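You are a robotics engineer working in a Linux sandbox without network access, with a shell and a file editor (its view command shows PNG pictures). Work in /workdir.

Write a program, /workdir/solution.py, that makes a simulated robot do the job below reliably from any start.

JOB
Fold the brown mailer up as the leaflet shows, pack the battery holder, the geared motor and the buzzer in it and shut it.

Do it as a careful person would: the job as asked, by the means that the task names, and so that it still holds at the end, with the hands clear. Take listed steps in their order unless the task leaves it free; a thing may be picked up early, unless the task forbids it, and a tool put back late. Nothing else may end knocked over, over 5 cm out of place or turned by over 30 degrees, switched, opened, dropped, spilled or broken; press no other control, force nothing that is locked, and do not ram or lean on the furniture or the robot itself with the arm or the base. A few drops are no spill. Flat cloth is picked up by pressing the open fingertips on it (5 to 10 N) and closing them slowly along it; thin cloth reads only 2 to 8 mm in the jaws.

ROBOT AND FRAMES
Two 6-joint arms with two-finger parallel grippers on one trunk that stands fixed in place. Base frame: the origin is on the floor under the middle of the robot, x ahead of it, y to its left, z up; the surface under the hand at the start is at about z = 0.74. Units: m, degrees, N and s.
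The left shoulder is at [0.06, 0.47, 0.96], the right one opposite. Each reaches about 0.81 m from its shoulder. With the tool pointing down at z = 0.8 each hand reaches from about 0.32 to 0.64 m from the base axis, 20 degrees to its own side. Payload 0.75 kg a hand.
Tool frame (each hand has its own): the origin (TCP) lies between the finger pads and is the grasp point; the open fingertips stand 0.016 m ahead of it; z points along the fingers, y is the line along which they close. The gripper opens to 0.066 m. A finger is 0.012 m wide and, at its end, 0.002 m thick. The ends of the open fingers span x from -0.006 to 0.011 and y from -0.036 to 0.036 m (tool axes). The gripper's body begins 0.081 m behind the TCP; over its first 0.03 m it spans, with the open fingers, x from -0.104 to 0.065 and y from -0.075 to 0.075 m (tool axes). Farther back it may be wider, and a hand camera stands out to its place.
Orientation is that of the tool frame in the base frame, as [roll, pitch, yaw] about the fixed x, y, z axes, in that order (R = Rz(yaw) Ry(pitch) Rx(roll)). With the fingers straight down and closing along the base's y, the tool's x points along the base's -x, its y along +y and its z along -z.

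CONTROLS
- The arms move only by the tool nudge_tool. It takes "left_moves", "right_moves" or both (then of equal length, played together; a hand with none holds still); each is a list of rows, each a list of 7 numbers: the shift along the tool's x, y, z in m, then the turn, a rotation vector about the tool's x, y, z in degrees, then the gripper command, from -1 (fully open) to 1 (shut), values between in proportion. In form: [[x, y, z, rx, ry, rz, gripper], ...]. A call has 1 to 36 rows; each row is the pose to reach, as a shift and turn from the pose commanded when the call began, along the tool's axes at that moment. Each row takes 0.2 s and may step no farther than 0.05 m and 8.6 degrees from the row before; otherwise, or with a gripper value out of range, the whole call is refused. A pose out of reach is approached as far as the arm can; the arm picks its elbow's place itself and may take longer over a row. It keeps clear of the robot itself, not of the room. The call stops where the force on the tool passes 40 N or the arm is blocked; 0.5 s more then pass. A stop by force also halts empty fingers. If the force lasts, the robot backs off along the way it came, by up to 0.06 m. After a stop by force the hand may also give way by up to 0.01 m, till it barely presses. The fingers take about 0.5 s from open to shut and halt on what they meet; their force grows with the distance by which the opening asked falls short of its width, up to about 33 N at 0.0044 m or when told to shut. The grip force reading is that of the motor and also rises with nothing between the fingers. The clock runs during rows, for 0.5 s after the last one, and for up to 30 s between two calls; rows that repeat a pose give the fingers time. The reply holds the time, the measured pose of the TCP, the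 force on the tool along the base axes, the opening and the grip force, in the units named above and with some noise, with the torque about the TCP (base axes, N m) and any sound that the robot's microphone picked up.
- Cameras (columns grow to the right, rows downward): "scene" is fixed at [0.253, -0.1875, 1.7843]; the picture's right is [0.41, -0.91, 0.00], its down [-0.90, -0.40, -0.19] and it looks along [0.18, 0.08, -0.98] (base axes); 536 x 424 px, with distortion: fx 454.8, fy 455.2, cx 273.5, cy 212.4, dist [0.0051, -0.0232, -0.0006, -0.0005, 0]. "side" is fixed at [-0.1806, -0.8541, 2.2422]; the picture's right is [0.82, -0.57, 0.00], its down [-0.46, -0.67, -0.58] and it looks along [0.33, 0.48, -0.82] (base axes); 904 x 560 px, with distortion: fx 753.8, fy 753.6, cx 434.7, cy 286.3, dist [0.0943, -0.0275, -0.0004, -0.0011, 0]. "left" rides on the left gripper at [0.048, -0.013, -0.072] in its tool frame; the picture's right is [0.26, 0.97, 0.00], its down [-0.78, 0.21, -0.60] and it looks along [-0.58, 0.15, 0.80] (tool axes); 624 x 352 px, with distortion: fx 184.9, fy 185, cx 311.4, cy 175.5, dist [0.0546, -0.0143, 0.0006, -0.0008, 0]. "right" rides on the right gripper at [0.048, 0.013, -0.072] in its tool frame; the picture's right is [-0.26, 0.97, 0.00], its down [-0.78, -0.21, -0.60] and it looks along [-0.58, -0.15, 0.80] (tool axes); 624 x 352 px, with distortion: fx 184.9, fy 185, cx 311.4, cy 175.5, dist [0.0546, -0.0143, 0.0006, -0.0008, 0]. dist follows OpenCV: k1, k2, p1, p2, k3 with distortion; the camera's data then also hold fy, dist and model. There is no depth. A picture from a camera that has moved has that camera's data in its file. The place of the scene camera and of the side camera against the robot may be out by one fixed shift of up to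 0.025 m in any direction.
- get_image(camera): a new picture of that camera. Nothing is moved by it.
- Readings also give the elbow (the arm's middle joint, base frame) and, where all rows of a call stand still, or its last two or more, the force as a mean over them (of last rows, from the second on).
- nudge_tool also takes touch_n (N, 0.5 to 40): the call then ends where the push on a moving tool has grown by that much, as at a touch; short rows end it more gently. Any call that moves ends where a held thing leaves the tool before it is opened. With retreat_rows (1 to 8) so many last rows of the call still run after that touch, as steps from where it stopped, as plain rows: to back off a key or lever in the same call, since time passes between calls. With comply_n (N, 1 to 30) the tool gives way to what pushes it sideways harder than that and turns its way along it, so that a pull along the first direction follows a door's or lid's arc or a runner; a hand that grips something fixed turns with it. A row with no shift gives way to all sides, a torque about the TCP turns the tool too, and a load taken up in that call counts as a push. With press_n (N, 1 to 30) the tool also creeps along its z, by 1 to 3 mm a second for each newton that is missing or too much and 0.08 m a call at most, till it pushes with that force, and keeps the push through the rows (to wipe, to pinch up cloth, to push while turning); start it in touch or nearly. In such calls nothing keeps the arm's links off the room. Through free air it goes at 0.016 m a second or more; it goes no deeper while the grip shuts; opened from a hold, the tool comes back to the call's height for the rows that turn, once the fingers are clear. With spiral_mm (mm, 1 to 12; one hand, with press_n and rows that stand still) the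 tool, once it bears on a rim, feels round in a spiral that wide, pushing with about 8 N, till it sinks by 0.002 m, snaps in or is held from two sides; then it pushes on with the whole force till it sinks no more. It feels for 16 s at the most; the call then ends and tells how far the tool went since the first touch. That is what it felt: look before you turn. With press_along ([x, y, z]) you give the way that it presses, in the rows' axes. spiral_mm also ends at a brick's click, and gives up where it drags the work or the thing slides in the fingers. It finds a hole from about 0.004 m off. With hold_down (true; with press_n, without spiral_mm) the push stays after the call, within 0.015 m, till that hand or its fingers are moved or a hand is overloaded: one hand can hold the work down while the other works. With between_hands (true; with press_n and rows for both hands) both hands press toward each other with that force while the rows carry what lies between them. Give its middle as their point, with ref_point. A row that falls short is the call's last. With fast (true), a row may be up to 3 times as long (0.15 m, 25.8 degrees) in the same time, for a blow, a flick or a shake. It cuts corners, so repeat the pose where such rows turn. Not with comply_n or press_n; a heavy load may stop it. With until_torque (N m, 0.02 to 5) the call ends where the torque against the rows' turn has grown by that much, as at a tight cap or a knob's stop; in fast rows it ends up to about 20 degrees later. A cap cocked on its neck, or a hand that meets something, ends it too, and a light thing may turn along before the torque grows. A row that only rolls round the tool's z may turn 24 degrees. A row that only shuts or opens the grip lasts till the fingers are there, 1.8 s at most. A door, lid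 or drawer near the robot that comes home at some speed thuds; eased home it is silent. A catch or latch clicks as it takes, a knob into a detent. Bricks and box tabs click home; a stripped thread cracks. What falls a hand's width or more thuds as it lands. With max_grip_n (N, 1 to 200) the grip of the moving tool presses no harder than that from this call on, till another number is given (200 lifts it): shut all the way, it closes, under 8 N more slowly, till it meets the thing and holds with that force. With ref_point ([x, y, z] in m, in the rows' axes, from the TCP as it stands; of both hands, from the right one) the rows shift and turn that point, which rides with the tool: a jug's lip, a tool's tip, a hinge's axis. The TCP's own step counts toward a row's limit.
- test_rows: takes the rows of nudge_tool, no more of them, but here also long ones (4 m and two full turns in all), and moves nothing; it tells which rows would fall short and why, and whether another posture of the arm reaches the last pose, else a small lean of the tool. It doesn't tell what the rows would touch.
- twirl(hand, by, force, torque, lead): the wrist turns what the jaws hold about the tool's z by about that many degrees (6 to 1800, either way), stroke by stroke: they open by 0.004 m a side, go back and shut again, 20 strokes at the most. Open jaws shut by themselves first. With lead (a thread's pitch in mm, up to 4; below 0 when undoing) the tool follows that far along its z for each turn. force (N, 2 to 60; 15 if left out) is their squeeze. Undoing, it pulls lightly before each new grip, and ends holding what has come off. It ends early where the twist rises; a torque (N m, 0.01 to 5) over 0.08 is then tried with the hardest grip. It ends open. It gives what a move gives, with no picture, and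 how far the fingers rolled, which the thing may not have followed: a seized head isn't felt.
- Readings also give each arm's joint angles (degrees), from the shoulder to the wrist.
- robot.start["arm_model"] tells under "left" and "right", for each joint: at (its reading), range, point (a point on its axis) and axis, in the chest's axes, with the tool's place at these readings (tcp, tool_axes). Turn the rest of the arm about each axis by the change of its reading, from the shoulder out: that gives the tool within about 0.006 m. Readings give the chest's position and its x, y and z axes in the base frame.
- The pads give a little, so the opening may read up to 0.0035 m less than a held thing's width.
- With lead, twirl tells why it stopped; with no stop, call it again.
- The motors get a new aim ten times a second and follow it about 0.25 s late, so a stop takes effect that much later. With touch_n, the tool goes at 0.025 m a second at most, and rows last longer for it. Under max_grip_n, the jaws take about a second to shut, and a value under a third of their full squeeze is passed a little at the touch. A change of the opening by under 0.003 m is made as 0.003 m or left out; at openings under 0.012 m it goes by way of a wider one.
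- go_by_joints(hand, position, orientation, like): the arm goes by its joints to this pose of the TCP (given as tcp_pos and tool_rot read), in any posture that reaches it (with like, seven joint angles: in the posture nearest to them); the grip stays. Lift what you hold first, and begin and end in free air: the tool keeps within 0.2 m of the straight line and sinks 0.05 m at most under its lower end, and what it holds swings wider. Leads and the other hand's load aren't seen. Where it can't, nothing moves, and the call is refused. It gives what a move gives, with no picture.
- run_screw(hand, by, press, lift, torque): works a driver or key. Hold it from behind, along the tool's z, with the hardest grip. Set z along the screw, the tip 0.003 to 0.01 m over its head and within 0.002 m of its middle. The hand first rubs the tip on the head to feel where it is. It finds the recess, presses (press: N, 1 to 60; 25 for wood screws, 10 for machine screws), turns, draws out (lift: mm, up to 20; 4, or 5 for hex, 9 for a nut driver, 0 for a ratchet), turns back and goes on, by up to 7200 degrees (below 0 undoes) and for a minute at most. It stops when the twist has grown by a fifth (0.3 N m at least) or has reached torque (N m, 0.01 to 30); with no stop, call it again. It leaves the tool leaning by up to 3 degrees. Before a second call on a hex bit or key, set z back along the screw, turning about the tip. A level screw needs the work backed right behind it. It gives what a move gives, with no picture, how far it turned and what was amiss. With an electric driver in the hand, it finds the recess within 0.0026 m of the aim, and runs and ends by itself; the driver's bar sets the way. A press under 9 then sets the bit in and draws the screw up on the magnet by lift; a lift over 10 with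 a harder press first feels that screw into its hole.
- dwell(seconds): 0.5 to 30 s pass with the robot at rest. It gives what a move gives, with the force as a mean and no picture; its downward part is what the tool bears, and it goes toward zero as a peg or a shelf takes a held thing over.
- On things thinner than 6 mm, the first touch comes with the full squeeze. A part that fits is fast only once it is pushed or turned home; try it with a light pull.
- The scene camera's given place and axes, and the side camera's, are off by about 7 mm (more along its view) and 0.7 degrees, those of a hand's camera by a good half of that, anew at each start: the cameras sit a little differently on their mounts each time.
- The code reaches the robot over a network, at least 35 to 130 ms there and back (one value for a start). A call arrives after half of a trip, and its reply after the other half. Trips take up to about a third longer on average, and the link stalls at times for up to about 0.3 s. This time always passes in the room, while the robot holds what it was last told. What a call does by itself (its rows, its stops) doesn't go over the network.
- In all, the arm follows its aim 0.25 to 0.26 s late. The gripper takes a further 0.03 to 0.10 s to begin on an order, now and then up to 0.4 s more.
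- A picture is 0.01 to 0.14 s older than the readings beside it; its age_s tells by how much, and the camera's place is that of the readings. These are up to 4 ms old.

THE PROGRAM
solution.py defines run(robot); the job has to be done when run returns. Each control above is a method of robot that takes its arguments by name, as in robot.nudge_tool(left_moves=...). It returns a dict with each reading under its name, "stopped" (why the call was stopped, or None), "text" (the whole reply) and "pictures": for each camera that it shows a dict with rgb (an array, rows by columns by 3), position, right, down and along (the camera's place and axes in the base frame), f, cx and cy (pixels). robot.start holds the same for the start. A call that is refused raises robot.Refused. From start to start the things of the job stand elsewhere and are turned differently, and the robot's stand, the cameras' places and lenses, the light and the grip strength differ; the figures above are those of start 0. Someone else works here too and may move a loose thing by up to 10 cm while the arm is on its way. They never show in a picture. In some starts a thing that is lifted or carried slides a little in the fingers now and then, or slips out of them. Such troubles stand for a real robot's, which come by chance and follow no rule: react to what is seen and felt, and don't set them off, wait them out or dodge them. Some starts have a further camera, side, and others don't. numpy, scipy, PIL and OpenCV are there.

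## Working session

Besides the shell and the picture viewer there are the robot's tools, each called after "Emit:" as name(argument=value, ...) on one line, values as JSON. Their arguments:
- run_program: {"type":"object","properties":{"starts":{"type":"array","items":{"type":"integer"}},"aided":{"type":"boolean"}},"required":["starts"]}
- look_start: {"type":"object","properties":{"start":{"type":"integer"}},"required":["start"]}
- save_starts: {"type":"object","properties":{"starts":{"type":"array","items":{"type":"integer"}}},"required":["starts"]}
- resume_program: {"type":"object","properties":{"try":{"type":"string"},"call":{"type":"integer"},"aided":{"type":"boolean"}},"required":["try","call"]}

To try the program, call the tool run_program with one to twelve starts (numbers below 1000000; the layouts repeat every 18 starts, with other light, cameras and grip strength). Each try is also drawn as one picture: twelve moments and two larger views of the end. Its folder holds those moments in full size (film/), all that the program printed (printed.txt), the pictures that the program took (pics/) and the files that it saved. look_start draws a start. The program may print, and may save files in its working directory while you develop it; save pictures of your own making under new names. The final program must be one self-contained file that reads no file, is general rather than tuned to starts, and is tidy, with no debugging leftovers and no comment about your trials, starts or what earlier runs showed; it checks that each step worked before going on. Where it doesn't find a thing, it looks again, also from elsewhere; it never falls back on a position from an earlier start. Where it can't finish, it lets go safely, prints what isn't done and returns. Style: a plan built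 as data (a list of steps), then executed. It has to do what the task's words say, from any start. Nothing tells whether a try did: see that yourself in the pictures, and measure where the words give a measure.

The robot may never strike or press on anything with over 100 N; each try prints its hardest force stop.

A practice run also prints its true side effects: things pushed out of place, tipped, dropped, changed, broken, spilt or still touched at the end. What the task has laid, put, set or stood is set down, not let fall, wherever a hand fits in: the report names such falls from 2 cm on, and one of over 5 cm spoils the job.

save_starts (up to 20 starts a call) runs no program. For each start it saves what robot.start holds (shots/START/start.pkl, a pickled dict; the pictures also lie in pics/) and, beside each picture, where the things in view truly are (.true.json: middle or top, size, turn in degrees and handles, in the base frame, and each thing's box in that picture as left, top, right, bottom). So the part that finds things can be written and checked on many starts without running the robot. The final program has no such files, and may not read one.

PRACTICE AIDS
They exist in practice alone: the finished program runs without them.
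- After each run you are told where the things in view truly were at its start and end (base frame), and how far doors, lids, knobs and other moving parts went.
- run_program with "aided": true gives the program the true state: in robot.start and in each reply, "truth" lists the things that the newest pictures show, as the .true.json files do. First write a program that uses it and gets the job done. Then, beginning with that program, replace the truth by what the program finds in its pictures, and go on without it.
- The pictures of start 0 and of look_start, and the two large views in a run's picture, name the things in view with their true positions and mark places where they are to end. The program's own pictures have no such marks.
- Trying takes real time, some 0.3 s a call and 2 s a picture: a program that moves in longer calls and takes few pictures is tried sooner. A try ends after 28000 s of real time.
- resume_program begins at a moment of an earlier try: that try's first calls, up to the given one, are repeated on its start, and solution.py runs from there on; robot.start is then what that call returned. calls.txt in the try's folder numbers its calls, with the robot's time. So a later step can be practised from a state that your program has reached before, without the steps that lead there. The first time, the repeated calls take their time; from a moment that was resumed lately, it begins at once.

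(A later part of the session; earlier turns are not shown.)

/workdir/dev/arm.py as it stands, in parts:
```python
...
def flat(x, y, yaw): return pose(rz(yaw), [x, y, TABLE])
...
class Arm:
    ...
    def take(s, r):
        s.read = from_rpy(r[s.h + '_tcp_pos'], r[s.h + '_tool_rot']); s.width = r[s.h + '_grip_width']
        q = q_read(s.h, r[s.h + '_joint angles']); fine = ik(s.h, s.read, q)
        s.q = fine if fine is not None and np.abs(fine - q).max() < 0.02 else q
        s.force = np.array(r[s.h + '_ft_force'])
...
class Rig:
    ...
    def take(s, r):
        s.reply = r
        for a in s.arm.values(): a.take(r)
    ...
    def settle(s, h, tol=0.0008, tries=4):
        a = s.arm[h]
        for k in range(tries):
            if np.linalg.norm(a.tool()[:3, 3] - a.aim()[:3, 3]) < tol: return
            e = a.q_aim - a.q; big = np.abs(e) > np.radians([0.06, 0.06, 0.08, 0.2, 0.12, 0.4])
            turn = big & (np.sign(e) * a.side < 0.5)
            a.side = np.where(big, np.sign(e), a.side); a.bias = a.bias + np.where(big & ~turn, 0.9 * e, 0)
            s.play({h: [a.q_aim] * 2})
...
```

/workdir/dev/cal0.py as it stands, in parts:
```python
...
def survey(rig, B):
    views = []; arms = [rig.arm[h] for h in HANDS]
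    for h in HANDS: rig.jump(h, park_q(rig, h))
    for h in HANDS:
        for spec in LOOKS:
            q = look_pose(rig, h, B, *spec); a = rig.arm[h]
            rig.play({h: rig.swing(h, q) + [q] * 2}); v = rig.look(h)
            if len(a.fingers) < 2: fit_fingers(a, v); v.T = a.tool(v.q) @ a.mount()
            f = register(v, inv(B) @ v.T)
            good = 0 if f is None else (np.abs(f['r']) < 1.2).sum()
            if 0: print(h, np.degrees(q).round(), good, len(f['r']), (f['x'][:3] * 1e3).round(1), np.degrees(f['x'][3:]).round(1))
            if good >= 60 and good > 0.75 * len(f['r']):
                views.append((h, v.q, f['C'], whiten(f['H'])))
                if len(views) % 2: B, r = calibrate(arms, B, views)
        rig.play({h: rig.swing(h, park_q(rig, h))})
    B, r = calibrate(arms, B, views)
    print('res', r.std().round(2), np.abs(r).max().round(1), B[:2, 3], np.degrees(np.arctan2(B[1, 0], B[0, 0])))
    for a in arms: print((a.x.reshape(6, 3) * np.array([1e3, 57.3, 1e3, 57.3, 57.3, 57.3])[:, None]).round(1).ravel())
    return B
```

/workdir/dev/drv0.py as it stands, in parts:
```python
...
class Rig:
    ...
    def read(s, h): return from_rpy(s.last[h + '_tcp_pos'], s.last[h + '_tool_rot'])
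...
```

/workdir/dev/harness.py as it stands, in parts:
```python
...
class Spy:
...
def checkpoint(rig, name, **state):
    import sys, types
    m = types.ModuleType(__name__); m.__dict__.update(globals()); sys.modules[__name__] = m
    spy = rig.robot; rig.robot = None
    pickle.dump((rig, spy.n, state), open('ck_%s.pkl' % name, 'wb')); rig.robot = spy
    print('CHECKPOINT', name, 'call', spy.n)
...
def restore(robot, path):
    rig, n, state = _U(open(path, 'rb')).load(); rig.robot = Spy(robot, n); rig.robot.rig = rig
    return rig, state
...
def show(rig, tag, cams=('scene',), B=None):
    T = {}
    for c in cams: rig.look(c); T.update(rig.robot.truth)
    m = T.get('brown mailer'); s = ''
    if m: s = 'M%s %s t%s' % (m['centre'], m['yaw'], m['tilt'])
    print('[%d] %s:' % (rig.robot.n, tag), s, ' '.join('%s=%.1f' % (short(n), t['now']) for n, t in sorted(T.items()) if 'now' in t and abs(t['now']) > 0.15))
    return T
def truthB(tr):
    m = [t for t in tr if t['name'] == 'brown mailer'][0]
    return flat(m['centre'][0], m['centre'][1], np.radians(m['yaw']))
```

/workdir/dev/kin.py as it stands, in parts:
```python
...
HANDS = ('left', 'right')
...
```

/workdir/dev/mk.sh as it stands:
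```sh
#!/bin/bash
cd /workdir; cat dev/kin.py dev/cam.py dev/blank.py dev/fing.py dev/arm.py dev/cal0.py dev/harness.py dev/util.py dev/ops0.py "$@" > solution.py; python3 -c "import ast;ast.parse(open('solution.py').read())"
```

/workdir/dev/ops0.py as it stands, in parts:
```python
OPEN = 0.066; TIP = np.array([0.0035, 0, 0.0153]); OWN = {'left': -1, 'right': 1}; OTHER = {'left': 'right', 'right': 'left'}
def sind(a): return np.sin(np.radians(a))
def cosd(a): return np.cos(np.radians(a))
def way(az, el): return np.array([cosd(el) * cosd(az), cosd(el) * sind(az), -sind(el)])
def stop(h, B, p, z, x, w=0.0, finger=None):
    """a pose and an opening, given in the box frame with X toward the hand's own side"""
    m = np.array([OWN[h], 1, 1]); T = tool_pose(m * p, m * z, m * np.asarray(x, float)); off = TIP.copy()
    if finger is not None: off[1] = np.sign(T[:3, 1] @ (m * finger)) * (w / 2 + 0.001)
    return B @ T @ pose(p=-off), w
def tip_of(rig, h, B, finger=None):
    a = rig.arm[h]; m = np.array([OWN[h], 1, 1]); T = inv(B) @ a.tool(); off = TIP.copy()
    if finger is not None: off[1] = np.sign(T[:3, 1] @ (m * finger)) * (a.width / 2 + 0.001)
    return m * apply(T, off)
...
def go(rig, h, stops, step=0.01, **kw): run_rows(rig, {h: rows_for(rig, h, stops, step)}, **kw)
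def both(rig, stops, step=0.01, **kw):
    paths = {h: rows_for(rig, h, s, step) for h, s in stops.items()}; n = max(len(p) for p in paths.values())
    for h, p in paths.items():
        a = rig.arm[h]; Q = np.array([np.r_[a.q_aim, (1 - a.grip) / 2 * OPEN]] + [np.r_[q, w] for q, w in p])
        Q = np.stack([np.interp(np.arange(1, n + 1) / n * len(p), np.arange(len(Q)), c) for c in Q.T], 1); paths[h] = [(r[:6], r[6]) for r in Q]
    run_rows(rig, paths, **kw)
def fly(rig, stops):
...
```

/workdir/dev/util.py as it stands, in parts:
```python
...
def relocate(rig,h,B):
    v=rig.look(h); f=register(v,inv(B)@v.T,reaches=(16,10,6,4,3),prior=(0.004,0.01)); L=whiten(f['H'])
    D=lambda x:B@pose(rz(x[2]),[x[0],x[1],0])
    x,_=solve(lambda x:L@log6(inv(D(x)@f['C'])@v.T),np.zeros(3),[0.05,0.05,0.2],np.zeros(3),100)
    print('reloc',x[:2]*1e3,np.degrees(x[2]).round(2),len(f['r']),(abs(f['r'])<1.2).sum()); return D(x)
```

Emit:
resume_program(try="013_start14", call=49, aided=true)

```text
start 14: the program crashed; ended at 174 s after 39 calls; force stops 1, the hardest at 40 N; side effects: homework box front is still touched; picture: runs/014_start14/film.png
truly, at the start (base frame, m): brown mailer middle [0.309, -0.025, 0.741], turned -104.0 degrees; battery holder middle [0.396, 0.338, 0.749], turned 33.0 degrees; brown mailer inside top [0.313, -0.026, 0.743], turned -104.0 degrees; geared motor middle [0.352, -0.459, 0.749], turned 122.0 degrees; buzzer middle [0.489, -0.262, 0.748], turned 80.0 degrees; brown mailer left outer wall middle [0.341, 0.104, 0.741], turned to -0.0 degrees (shut 90.0, open 0.0); brown mailer left back ear middle [0.428, 0.071, 0.741], turned to 0.0 degrees (shut 90.0, open 0.0); brown mailer left wall top middle [0.35,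 0.14, 0.741], turned to 0.0 degrees (shut 90.0, open 0.0); brown mailer left front ear middle [0.25, 0.115, 0.741], turned to -0.0 degrees (shut 90.0, open 0.0); brown mailer right back ear middle [0.368, -0.165, 0.741], turned to 0.0 degrees (shut 90.0, open 0.0); brown mailer back wall middle [0.399, -0.047, 0.741], turned to -0.0 degrees (shut 90.0, open 0.0); brown mailer left inner wall middle [0.359, 0.176, 0.741], turned to 0.0 degrees (shut 90.0, open 0.0); brown mailer right lid wing middle [0.461, -0.179, 0.741], turned to 0.0 degrees (shut 90.0, open 0.0); brown mailer right inner wall middle [0.259, -0.225, 0.741], turned to 0.0 degrees (shut 90.0, open 0.0); brown mailer front wall middle [0.219, -0.002, 0.741], turned to 0.0 degrees (shut 90.0, open 0.0); brown mailer right wall top middle [0.268, -0.189, 0.741], turned to 0.0 degrees (shut 90.0, open 0.0)
truly, at the end (base frame, m): brown mailer middle [0.339, -0.005, 0.742], turned -97.0 degrees; battery holder middle [0.421, 0.413, 0.749], turned 35.0 degrees; brown mailer inside top [0.343, -0.005, 0.743], turned -97.0 degrees; geared motor middle [0.352, -0.459, 0.749], turned 122.0 degrees; buzzer middle [0.489, -0.262, 0.748], turned 80.0 degrees; brown mailer right front ear middle [0.234, -0.115, 0.742], turned to 0.0 degrees (shut 90.0, open 0.0); brown mailer front wall middle [0.247, 0.006, 0.741], turned to 0.0 degrees (shut 90.0, open 0.0); brown mailer right outer wall middle [0.324, -0.136, 0.742], turned to 0.0 degrees (shut 90.0, open 0.0); brown mailer left front ear middle [0.262, 0.126, 0.744], turned to 6.2 degrees (shut 90.0, open 0.0); brown mailer left inner wall middle [0.363, 0.2, 0.742], turned to -0.0 degrees (shut 90.0, open 0.0); brown mailer right wall top middle [0.32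, -0.174, 0.742], turned to 0.1 degrees (shut 90.0, open 0.0); brown mailer left wall top middle [0.359, 0.164, 0.742], turned to 0.0 degrees (shut 90.0, open 0.0); brown mailer left outer wall middle [0.355, 0.127, 0.742], turned to 0.0 degrees (shut 90.0, open 0.0); brown mailer right inner wall middle [0.316, -0.21, 0.742], turned to -0.0 degrees (shut 90.0, open 0.0); brown mailer right back ear middle [0.417, -0.136, 0.742], turned to 0.0 degrees (shut 90.0, open 0.0); brown mailer back wall middle [0.432, -0.016, 0.742], turned to -0.0 degrees (shut 90.0, open 0.0)
truly, parts that move: brown mailer left outer wall turns from 90 (shut) to 0 (open) degrees: -0 at the start, -0 to -0 on the way, 0 at the end; brown mailer left back ear turns from 90 (shut) to 0 (open) degrees: 0 at the start, 0 to 0 on the way, 0 at the end; brown mailer left wall top turns from 90 (shut) to 0 (open) degrees: 0 at the start, 0 to 0 on the way, 0 at the end; brown mailer left front ear turns from 90 (shut) to 0 (open) degrees: -0 at the start, -0 to 8.9 on the way, 6.2 at the end; brown mailer right back ear turns from 90 (shut) to 0 (open) degrees: 0 at the start, 0 to 0 on the way, 0 at the end; brown mailer back wall turns from 90 (shut) to 0 (open) degrees: -0 at the start, -0 to -0 on the way, -0 at the end; brown mailer left inner wall turns from 90 (shut) to 0 (open) degrees: 0 at the start, 0 to 0 on the way, -0 at the end; brown mailer right lid wing turns from 90 (shut) to 0 (open) degrees: 0 at the start, 0 to 0 on the way, 0 at the end
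reloc [-6.7  4.4] -1.07 161 146
[57] up [150.4 -78.    9.2]: M[0.333, 0.004, 0.742] -94.0 t0 LFE=8.9
[59] up [136.2 -80.5  26.7]: M[0.333, 0.004, 0.742] -94.0 t0 LFE=4.2
[61] up [128.1 -77.1  36.1]: M[0.333, 0.004, 0.742] -94.0 t0 LFE=4.2
[63] free: M[0.333, 0.004, 0.742] -94.0 t0 LFE=4.2
[66] at 90 [ 94.5 -76.4  43.5]: M[0.337, -0.003, 0.742] -96.0 t0 LFE=4.3
[68] free: M[0.337, -0.003, 0.742] -96.0 t0 LFE=4.3
[70] at 130 [ 66.9 -78.4  33.7]: M[0.337, -0.003, 0.742] -96.0 t0 LFE=5.8
[72] free: M[0.337, -0.003, 0.742] -96.0 t0 LFE=5.8
[74] at 160 [ 56.7 -79.8  17.9]: M[0.339, -0.004, 0.742] -96.0 t0 LFE=5.5
[76] free: M[0.339, -0.004, 0.742] -96.0 t0 LFE=5.5
[78] at 172 [ 54.7 -78.3  10.2]: M[0.339, -0.005, 0.742] -97.0 t0 LFE=5.8
[80] free: M[0.339, -0.005, 0.742] -97.0 t0 LFE=5.8
[82] at 180 [ 54.2 -77.6   5.8]: M[0.339, -0.005, 0.742] -97.0 t0 LFE=6.2
[84] free: M[0.339, -0.005, 0.742] -97.0 t0 LFE=6.2
CHECKPOINT ear call 84
90 (0, 0, -3) [220.4 -99.9   0.3] [-5.2  7.2 31.8] [-0.16, 0.52, -0.08, -0.24, -1.04, 0.31]
Traceback (most recent call last):
  File "solution.py", line 449, in run
    go(rig,h,[E(0.22+d[0]*1e-3,d[2]*1e-3,el,-0.1+d[1]*1e-3,0)],0.003); print(el,d,tip_of(rig,h,B,out)*1e3,rig.arm[h].force,np.degrees(rig.arm[h].q_cmd-rig.arm[h].q).round(2).tolist())
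    ~~^^^^^^^^^^^^^^^^^^^^^^^^^^^^^^^^^^^^^^^^^^^^^^^^^^^^^^^^^^^^^^^
  File "solution.py", line 414, in go
    def go(rig, h, stops, step=0.01, **kw): run_rows(rig, {h: rows_for(rig, h, stops, step)}, **kw)
                                            ~~~~~~~~^^^^^^^^^^^^^^^^^^^^^^^^^^^^^^^^^^^^^^^^^^^^^^^
  File "solution.py", line 413, in run_rows
    if rig.reply['stopped']: raise Trouble(rig.reply['stopped'])
                             ^^^^^^^^^^^^^^^^^^^^^^^^^^^^^^^^^^^
<run_path>.Trouble: stopped in row 1 (left hand): the force on the tool passed its limit at 40 N (the readings are from after the stop); the commanded pose is now the measured one
```

```bash
cd /workdir; cat > dev/exp10.py <<'E'
def run(robot):
    rig,st=restore(robot,'/workdir/runs/013_start14/ck_hold.pkl'); B=st['B']
    x=[0,-1,0]; h='left'; o='right'; out=np.array([1.,0,0])
    E=lambda X,Z,el=62,Y=-0.08,w=OPEN:stop(h,B,[X,Y,Z],way(180,el),x,w,out)
    A=lambda r,t,el=62,w=OPEN,dz=0:E(0.095+r*cosd(t),0.0008+dz+r*sind(t),el,w=w)
    go(rig,h,[E(0.16,0.03),E(0.16,0.012)],0.02); B=relocate(rig,h,B)
    for k in range(4):
        go(rig,h,[E(0.153,0.0008,62)],0.003); rig.settle(h,0.0005)
        go(rig,h,[E(0.143,0.0008,62)],0.003); p=tip_of(rig,h,B,out)*1e3
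        go(rig,h,[A(0.048,t) for t in (10,20,30,40)],0.004); T=show(rig,'up %s %s'%(p,tip_of(rig,h,B,out)*1e3),(h,))
        if T['left front ear']['now']>25: break
        go(rig,h,[A(0.065,40),E(0.16,0.012)],0.01)
    for top in (60,90,130,160,170,175):
        go(rig,h,[A(0.04,t,62,dz=0.001) for t in np.linspace(40,top,8)],0.008); show(rig,'at %d %s'%(top,tip_of(rig,h,B,out)*1e3),(h,))
        go(rig,h,[A(0.04,t,62) for t in np.linspace(top,top*0.4,8)],0.01); show(rig,'free',(h,))
    checkpoint(rig,'ear',B=B)
    go(rig,h,[A(0.04,t,62,dz=0.001) for t in np.linspace(70,178,8)],0.008); show(rig,'at %d %s %s'%(top,tip_of(rig,h,B,out)*1e3,rig.arm[h].force),(h,))
    rig.take(rig.robot.dwell(seconds=15))
    go(rig,h,[A(0.04,t,62) for t in np.linspace(175,75,8)],0.01); show(rig,'free',(h,))
    rig.take(rig.robot.dwell(seconds=30)); show(rig,'free',(h,))
    rig.take(rig.robot.dwell(seconds=30)); show(rig,'free',(h,))
    go(rig,h,[E(0.11,0.07),E(0.06,0.07,w=0),E(0.06,0.04,w=0)],0.01)
    for top in (70,50,20):
        go(rig,h,[A(0.04,t,62,0) for t in np.linspace(120,top,6)],0.008); show(rig,'back %d'%top,(h,))
        go(rig,h,[A(0.04,t,62,0) for t in np.linspace(top,125,6)],0.01); show(rig,'free',(h,))
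E
dev/mk.sh dev/exp10.py
```

```text
(no output)
```

Emit:
resume_program(try="013_start14", call=49, aided=true)

```text
start 14: the program ran to its end; ended at 263 s after 65 calls; force stops 0; side effects: homework box front is still touched; picture: runs/015_start14/film.png
truly, at the start (base frame, m): brown mailer middle [0.309, -0.025, 0.741], turned -104.0 degrees; battery holder middle [0.396, 0.338, 0.749], turned 33.0 degrees; brown mailer inside top [0.313, -0.026, 0.743], turned -104.0 degrees; geared motor middle [0.352, -0.459, 0.749], turned 122.0 degrees; buzzer middle [0.489, -0.262, 0.748], turned 80.0 degrees; brown mailer left outer wall middle [0.341, 0.104, 0.741], turned to -0.0 degrees (shut 90.0, open 0.0); brown mailer left back ear middle [0.428, 0.071, 0.741], turned to 0.0 degrees (shut 90.0, open 0.0); brown mailer left wall top middle [0.35, 0.14, 0.741], turned to 0.0 degrees (shut 90.0, open 0.0); brown mailer left front ear middle [0.25, 0.115, 0.741], turned to -0.0 degrees (shut 90.0, open 0.0); brown mailer right back ear middle [0.368, -0.165, 0.741], turned to 0.0 degrees (shut 90.0, open 0.0); brown mailer back wall middle [0.399, -0.047, 0.741], turned to -0.0 degrees (shut 90.0, open 0.0); brown mailer left inner wall middle [0.359, 0.176, 0.741], turned to 0.0 degrees (shut 90.0, open 0.0); brown mailer right lid wing middle [0.461, -0.179, 0.741], turned to 0.0 degrees (shut 90.0, open 0.0); brown mailer right inner wall middle [0.259, -0.225, 0.741], turned to 0.0 degrees (shut 90.0, open 0.0); brown mailer front wall middle [0.219, -0.002, 0.741], turned to 0.0 degrees (shut 90.0, open 0.0); brown mailer right wall top middle [0.268, -0.189, 0.741], turned to 0.0 degrees (shut 90.0, open 0.0)
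truly, at the end (base frame, m): brown mailer middle [0.334, 0.006, 0.742], turned -94.0 degrees; battery holder middle [0.421, 0.413, 0.749], turned 35.0 degrees; brown mailer inside top [0.338, 0.005, 0.743], turned -94.0 degrees; geared motor middle [0.352, -0.459, 0.749], turned 122.0 degrees; buzzer middle [0.489, -0.262, 0.748], turned 80.0 degrees; brown mailer left front ear middle [0.25, 0.125, 0.76], turned to 45.8 degrees (shut 90.0, open 0.0); brown mailer right front ear middle [0.234, -0.109, 0.742], turned to 0.0 degrees (shut 90.0, open 0.0); brown mailer front wall middle [0.241, 0.012, 0.741], turned to 0.0 degrees (shut 90.0, open 0.0); brown mailer right outer wall middle [0.325, -0.127, 0.742], turned to 0.0 degrees (shut 90.0, open 0.0); brown mailer left outer wall middle [0.343, 0.138, 0.742], turned to -0.0 degrees (shut 90.0, open 0.0); brown mailer right wall top middle [0.322, -0.164, 0.742], turned to 0.1 degrees (shut 90.0, open 0.0); brown mailer left wall top middle [0.345, 0.175, 0.742], turned to 0.0 degrees (shut 90.0, open 0.0); brown mailer right inner wall middle [0.319, -0.201, 0.742], turned to -0.0 degrees (shut 90.0, open 0.0); brown mailer left inner wall middle [0.348, 0.212, 0.742], turned to -0.0 degrees (shut 90.0, open 0.0); brown mailer right back ear middle [0.417, -0.122, 0.742], turned to 0.0 degrees (shut 90.0, open 0.0); brown mailer back wall middle [0.427, -0.001, 0.742], turned to -0.0 degrees (shut 90.0, open 0.0)
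truly, parts that move: brown mailer left outer wall turns from 90 (shut) to 0 (open) degrees: -0 at the start, -0 to -0 on the way, -0 at the end; brown mailer left back ear turns from 90 (shut) to 0 (open) degrees: 0 at the start, 0 to 0 on the way, 0 at the end; brown mailer left wall top turns from 90 (shut) to 0 (open) degrees: 0 at the start, 0 to 0 on the way, 0 at the end; brown mailer left front ear turns from 90 (shut) to 0 (open) degrees: -0 at the start, -0 to 172 on the way, 45.8 at the end; brown mailer right back ear turns from 90 (shut) to 0 (open) degrees: 0 at the start, 0 to 0 on the way, 0 at the end; brown mailer back wall turns from 90 (shut) to 0 (open) degrees: -0 at the start, -0 to -0 on the way, -0 at the end; brown mailer left inner wall turns from 90 (shut) to 0 (open) degrees: 0 at the start, 0 to 0 on the way, -0 at the end; brown mailer right lid wing turns from 90 (shut) to 0 (open) degrees: 0 at the start, 0 to 0 on the way, 0 at the end
reloc [-7.1  4.3] -1.05 180 173
[59] up [150.3 -79.    0.7] [130.8 -81.1  29.7]: M[0.333, 0.004, 0.742] -94.0 t0 LFE=4.9
[68] up [145.7 -79.9   0.9] [131.5 -83.3  29.2]: M[0.333, 0.005, 0.742] -94.0 t0 LFE=44.5
[70] at 60 [115.4 -83.2  34.9]: M[0.333, 0.005, 0.742] -94.0 t0 LFE=63.2
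[72] free: M[0.333, 0.005, 0.742] -94.0 t0 LFE=38.2
[74] at 90 [ 95.  -83.4  40.3]: M[0.333, 0.005, 0.742] -94.0 t0 LFE=95.3
[76] free: M[0.333, 0.005, 0.742] -94.0 t0 LFE=47.3
[78] at 130 [ 68.7 -82.4  31.3]: M[0.333, 0.005, 0.742] -94.0 t0 LFE=135.4
[80] free: M[0.333, 0.005, 0.742] -94.0 t0 LFE=69.0
[82] at 160 [ 56.4 -83.1  14.9]: M[0.333, 0.005, 0.742] -94.0 t0 LFE=163.9
[84] free: M[0.333, 0.005, 0.742] -94.0 t0 LFE=84.7
[86] at 170 [ 53.7 -82.5   9.2]: M[0.333, 0.005, 0.742] -94.0 t0 LFE=172.0
[88] free: M[0.333, 0.005, 0.742] -94.0 t0 LFE=92.9
[90] at 175 [ 54.7 -83.1   8.9]: M[0.333, 0.005, 0.742] -94.0 t0 LFE=172.0
[92] free: M[0.333, 0.005, 0.742] -94.0 t0 LFE=97.1
CHECKPOINT ear call 92
[94] at 175 [ 53.5 -82.    8.9] [-6.  15.5 20.3]: M[0.333, 0.005, 0.742] -94.0 t0 LFE=172.0
[97] free: M[0.333, 0.005, 0.742] -94.0 t0 LFE=103.8
[99] free: M[0.334, 0.005, 0.742] -94.0 t0 LFE=103.7
[101] free: M[0.334, 0.005, 0.742] -94.0 t0 LFE=103.7
[104] back 70: M[0.334, 0.005, 0.742] -94.0 t0 LFE=61.3
[106] free: M[0.334, 0.005, 0.742] -94.0 t0 LFE=83.7
[108] back 50: M[0.334, 0.005, 0.742] -94.0 t0 LFE=48.3
[110] free: M[0.334, 0.006, 0.742] -94.0 t0 LFE=80.0
[112] back 20: M[0.334, 0.006, 0.742] -94.0 t0 LFE=15.2
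[114] free: M[0.334, 0.006, 0.742] -94.0 t0 LFE=45.8
```

```bash
cd /workdir
cat > dev/exp10.py <<'E'
def run(robot):
    rig,st=restore(robot,'/workdir/runs/013_start14/ck_hold.pkl'); B=st['B']
    x=[0,-1,0]; h='left'; o='right'; out=np.array([1.,0,0])
    E=lambda X,Z,el=62,Y=-0.08,w=OPEN:stop(h,B,[X,Y,Z],way(180,el),x,w,out)
    A=lambda r,t,el=62,w=OPEN,dz=0:E(0.095+r*cosd(t),0.0008+dz+r*sind(t),el,w=w)
    go(rig,h,[E(0.16,0.03),E(0.16,0.012)],0.02); B=relocate(rig,h,B)
    for k in range(4):
        go(rig,h,[E(0.153,0.0008,62)],0.003); rig.settle(h,0.0005)
        go(rig,h,[E(0.143,0.0008,62)],0.003); p=tip_of(rig,h,B,out)*1e3
        go(rig,h,[A(0.048,t) for t in (10,20,30,40)],0.004); T=show(rig,'up %s %s'%(p,tip_of(rig,h,B,out)*1e3),(h,))
        if T['left front ear']['now']>25: break
        go(rig,h,[A(0.065,40),E(0.16,0.012)],0.01)
    for top,hold in ((90,0),(90,30),(90,60),(130,0),(130,30),(130,60),(155,0),(155,30),(155,60),(168,0),(168,30),(168,60)):
        go(rig,h,[A(0.04,t,62,dz=0.001) for t in np.linspace(40,top,8)],0.012); a=show(rig,'',(h,)) if hold==0 else 0
        for k in range(hold//30): rig.take(rig.robot.dwell(seconds=30))
        go(rig,h,[A(0.04,t,62) for t in np.linspace(top,top*0.4,8)],0.012); show(rig,'free after %d %d'%(top,hold),(h,))
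E
dev/mk.sh dev/exp10.py
```

```text
(no output)
```

Emit:
resume_program(try="013_start14", call=49, aided=true)

```text
start 14: the program ran to its end; ended at 550 s after 71 calls; force stops 0; side effects: homework box front is still touched; picture: runs/016_start14/film.png
truly, at the start (base frame, m): brown mailer middle [0.309, -0.025, 0.741], turned -104.0 degrees; battery holder middle [0.396, 0.338, 0.749], turned 33.0 degrees; brown mailer inside top [0.313, -0.026, 0.743], turned -104.0 degrees; geared motor middle [0.352, -0.459, 0.749], turned 122.0 degrees; buzzer middle [0.489, -0.262, 0.748], turned 80.0 degrees; brown mailer left outer wall middle [0.341, 0.104, 0.741], turned to -0.0 degrees (shut 90.0, open 0.0); brown mailer left back ear middle [0.428, 0.071, 0.741], turned to 0.0 degrees (shut 90.0, open 0.0); brown mailer left wall top middle [0.35, 0.14, 0.741], turned to 0.0 degrees (shut 90.0, open 0.0); brown mailer left front ear middle [0.25, 0.115, 0.741], turned to -0.0 degrees (shut 90.0, open 0.0); brown mailer right back ear middle [0.368, -0.165, 0.741], turned to 0.0 degrees (shut 90.0, open 0.0); brown mailer back wall middle [0.399, -0.047, 0.741], turned to -0.0 degrees (shut 90.0, open 0.0); brown mailer left inner wall middle [0.359, 0.176, 0.741], turned to 0.0 degrees (shut 90.0, open 0.0); brown mailer right lid wing middle [0.461, -0.179, 0.741], turned to 0.0 degrees (shut 90.0, open 0.0); brown mailer right inner wall middle [0.259, -0.225, 0.741], turned to 0.0 degrees (shut 90.0, open 0.0); brown mailer front wall middle [0.219, -0.002, 0.741], turned to 0.0 degrees (shut 90.0, open 0.0); brown mailer right wall top middle [0.268, -0.189, 0.741], turned to 0.0 degrees (shut 90.0, open 0.0)
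truly, at the end (base frame, m): brown mailer middle [0.334, 0.005, 0.742], turned -94.0 degrees; battery holder middle [0.421, 0.413, 0.749], turned 35.0 degrees; brown mailer inside top [0.338, 0.005, 0.743], turned -94.0 degrees; geared motor middle [0.352, -0.459, 0.749], turned 122.0 degrees; buzzer middle [0.489, -0.262, 0.748], turned 80.0 degrees; brown mailer left front ear middle [0.25, 0.1, 0.767], turned to 103.5 degrees (shut 90.0, open 0.0); brown mailer right front ear middle [0.234, -0.109, 0.742], turned to 0.0 degrees (shut 90.0, open 0.0); brown mailer front wall middle [0.242, 0.012, 0.741], turned to 0.0 degrees (shut 90.0, open 0.0); brown mailer right outer wall middle [0.324, -0.127, 0.742], turned to -0.0 degrees (shut 90.0, open 0.0); brown mailer left outer wall middle [0.344, 0.137, 0.742], turned to -0.0 degrees (shut 90.0, open 0.0); brown mailer right wall top middle [0.322, -0.164, 0.742], turned to 0.1 degrees (shut 90.0, open 0.0); brown mailer left wall top middle [0.347, 0.174, 0.742], turned to 0.0 degrees (shut 90.0, open 0.0); brown mailer right inner wall middle [0.319, -0.201, 0.742], turned to -0.0 degrees (shut 90.0, open 0.0); brown mailer left inner wall middle [0.35, 0.211, 0.742], turned to -0.0 degrees (shut 90.0, open 0.0); brown mailer right back ear middle [0.417, -0.123, 0.742], turned to 0.0 degrees (shut 90.0, open 0.0); brown mailer back wall middle [0.427, -0.002, 0.742], turned to -0.0 degrees (shut 90.0, open 0.0)
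truly, parts that move: brown mailer left outer wall turns from 90 (shut) to 0 (open) degrees: -0 at the start, -0 to -0 on the way, -0 at the end; brown mailer left back ear turns from 90 (shut) to 0 (open) degrees: 0 at the start, 0 to 0 on the way, 0 at the end; brown mailer left wall top turns from 90 (shut) to 0 (open) degrees: 0 at the start, 0 to 0 on the way, 0 at the end; brown mailer left front ear turns from 90 (shut) to 0 (open) degrees: -0 at the start, -0 to 171.7 on the way, 103.5 at the end; brown mailer right back ear turns from 90 (shut) to 0 (open) degrees: 0 at the start, 0 to 0 on the way, 0 at the end; brown mailer back wall turns from 90 (shut) to 0 (open) degrees: -0 at the start, -0 to -0 on the way, -0 at the end; brown mailer left inner wall turns from 90 (shut) to 0 (open) degrees: 0 at the start, 0 to 0 on the way, -0 at the end; brown mailer right lid wing turns from 90 (shut) to 0 (open) degrees: 0 at the start, 0 to 0 on the way, 0 at the end
reloc [-7.1  4.8] -0.93 178 170
[59] up [150.3 -81.3   0.6] [133.1 -81.5  28.4]: M[0.334, 0.004, 0.742] -94.0 t0 LFE=4.5
[68] up [146.6 -77.8   0.9] [130.8 -83.   29.9]: M[0.334, 0.004, 0.742] -94.0 t0 LFE=45.8
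[70] : M[0.334, 0.004, 0.742] -94.0 t0 LFE=96.2
[72] free after 90 0: M[0.334, 0.004, 0.742] -94.0 t0 LFE=48.6
[76] free after 90 30: M[0.334, 0.004, 0.742] -94.0 t0 LFE=56.9
[81] free after 90 60: M[0.334, 0.004, 0.742] -94.0 t0 LFE=58.1
[83] : M[0.334, 0.004, 0.742] -94.0 t0 LFE=135.9
[85] free after 130 0: M[0.334, 0.005, 0.742] -94.0 t0 LFE=69.1
[89] free after 130 30: M[0.334, 0.005, 0.742] -94.0 t0 LFE=81.3
[94] free after 130 60: M[0.334, 0.005, 0.742] -94.0 t0 LFE=81.4
[96] : M[0.334, 0.005, 0.742] -94.0 t0 LFE=158.6
[98] free after 155 0: M[0.334, 0.005, 0.742] -94.0 t0 LFE=86.7
[102] free after 155 30: M[0.334, 0.005, 0.742] -94.0 t0 LFE=95.4
[107] free after 155 60: M[0.334, 0.005, 0.742] -94.0 t0 LFE=95.4
[109] : M[0.334, 0.005, 0.742] -94.0 t0 LFE=171.5
[111] free after 168 0: M[0.334, 0.005, 0.742] -94.0 t0 LFE=98.4
[115] free after 168 30: M[0.334, 0.005, 0.742] -94.0 t0 LFE=102.4
[120] free after 168 60: M[0.334, 0.005, 0.742] -94.0 t0 LFE=103.6
```

```bash
cd /workdir
cat > dev/exp11.py <<'E'
def run(robot):
    spy=Spy(robot); rig=Rig(spy); spy.rig=rig
    B=survey(rig,truthB(robot.start['truth']))
    x=[0,-1,0]
    S=lambda h,B,hh,X=0.135:stop(h,B,[X,0,hh],way(180,66),x)
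    G=flat(0.335,0,-np.pi/2)
    fly(rig,{h:S(h,B,0.08) for h in HANDS})
    for k in range(2):
        both(rig,{h:[S(h,B,0.012)] for h in HANDS},0.02)
        both(rig,{h:[S(h,B,-0.002)] for h in HANDS},0.003)
        mid=lambda t:flat(*(B[:2,3]*(1-t)+G[:2,3]*t),np.arctan2(B[1,0],B[0,0])*(1-t)-np.pi/2*t)
        both(rig,{h:[S(h,mid(t),-0.002) for t in (0.25,0.5,0.75,1)] for h in HANDS},0.006)
        both(rig,{h:[S(h,G,0.012),S(h,G,0.06)] for h in HANDS},0.01)
        B=relocate(rig,'left',G);B=relocate(rig,'left',B)
    h='left'; o='right'; out=np.array([1.,0,0])
    H=lambda z:stop(o,B,[0.06,-0.07,z],way(180,70),x)
    go(rig,o,[H(0.05),H(0.012)],0.02); go(rig,o,[H(-0.005)],0.003)
    E=lambda X,Z,el=62,Y=-0.08,w=OPEN:stop(h,B,[X,Y,Z],way(180,el),x,w,out)
    A=lambda r,t,el=62,w=OPEN,dz=0:E(0.095+r*cosd(t),0.0008+dz+r*sind(t),el,w=w)
    go(rig,h,[E(0.16,0.03),E(0.16,0.012)],0.02); B=relocate(rig,h,B)
    for k in range(4):
        go(rig,h,[E(0.153,0.0008,62)],0.003); rig.settle(h,0.0005)
        go(rig,h,[E(0.143,0.0008,62)],0.003); p=tip_of(rig,h,B,out)*1e3
        go(rig,h,[A(0.048,t) for t in (10,20,30,40)],0.004); T=show(rig,'up %s %s'%(p,tip_of(rig,h,B,out)*1e3),(h,))
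        if T['left front ear']['now']>25: break
        go(rig,h,[A(0.065,40),E(0.16,0.012)],0.01)
    for top,hold in ((150,0),(150,30)):
        go(rig,h,[A(0.04,t,62,dz=0.001) for t in np.linspace(40,top,8)],0.012); a=show(rig,'',(h,)) if hold==0 else 0
        for k in range(hold//30): rig.take(rig.robot.dwell(seconds=30))
        go(rig,h,[A(0.04,t,62) for t in np.linspace(top,top*0.35,8)],0.012); show(rig,'free after %d %d'%(top,hold),(h,))
E
python3 - <<'E'
s=open('/workdir/dev/cal0.py').read()
s=s.replace("    for a in arms: print(","    for a in arms[:0]: print(")
open('/workdir/dev/cal0.py','w').write(s)
E
dev/mk.sh dev/exp11.py
```

```text
(no output)
```

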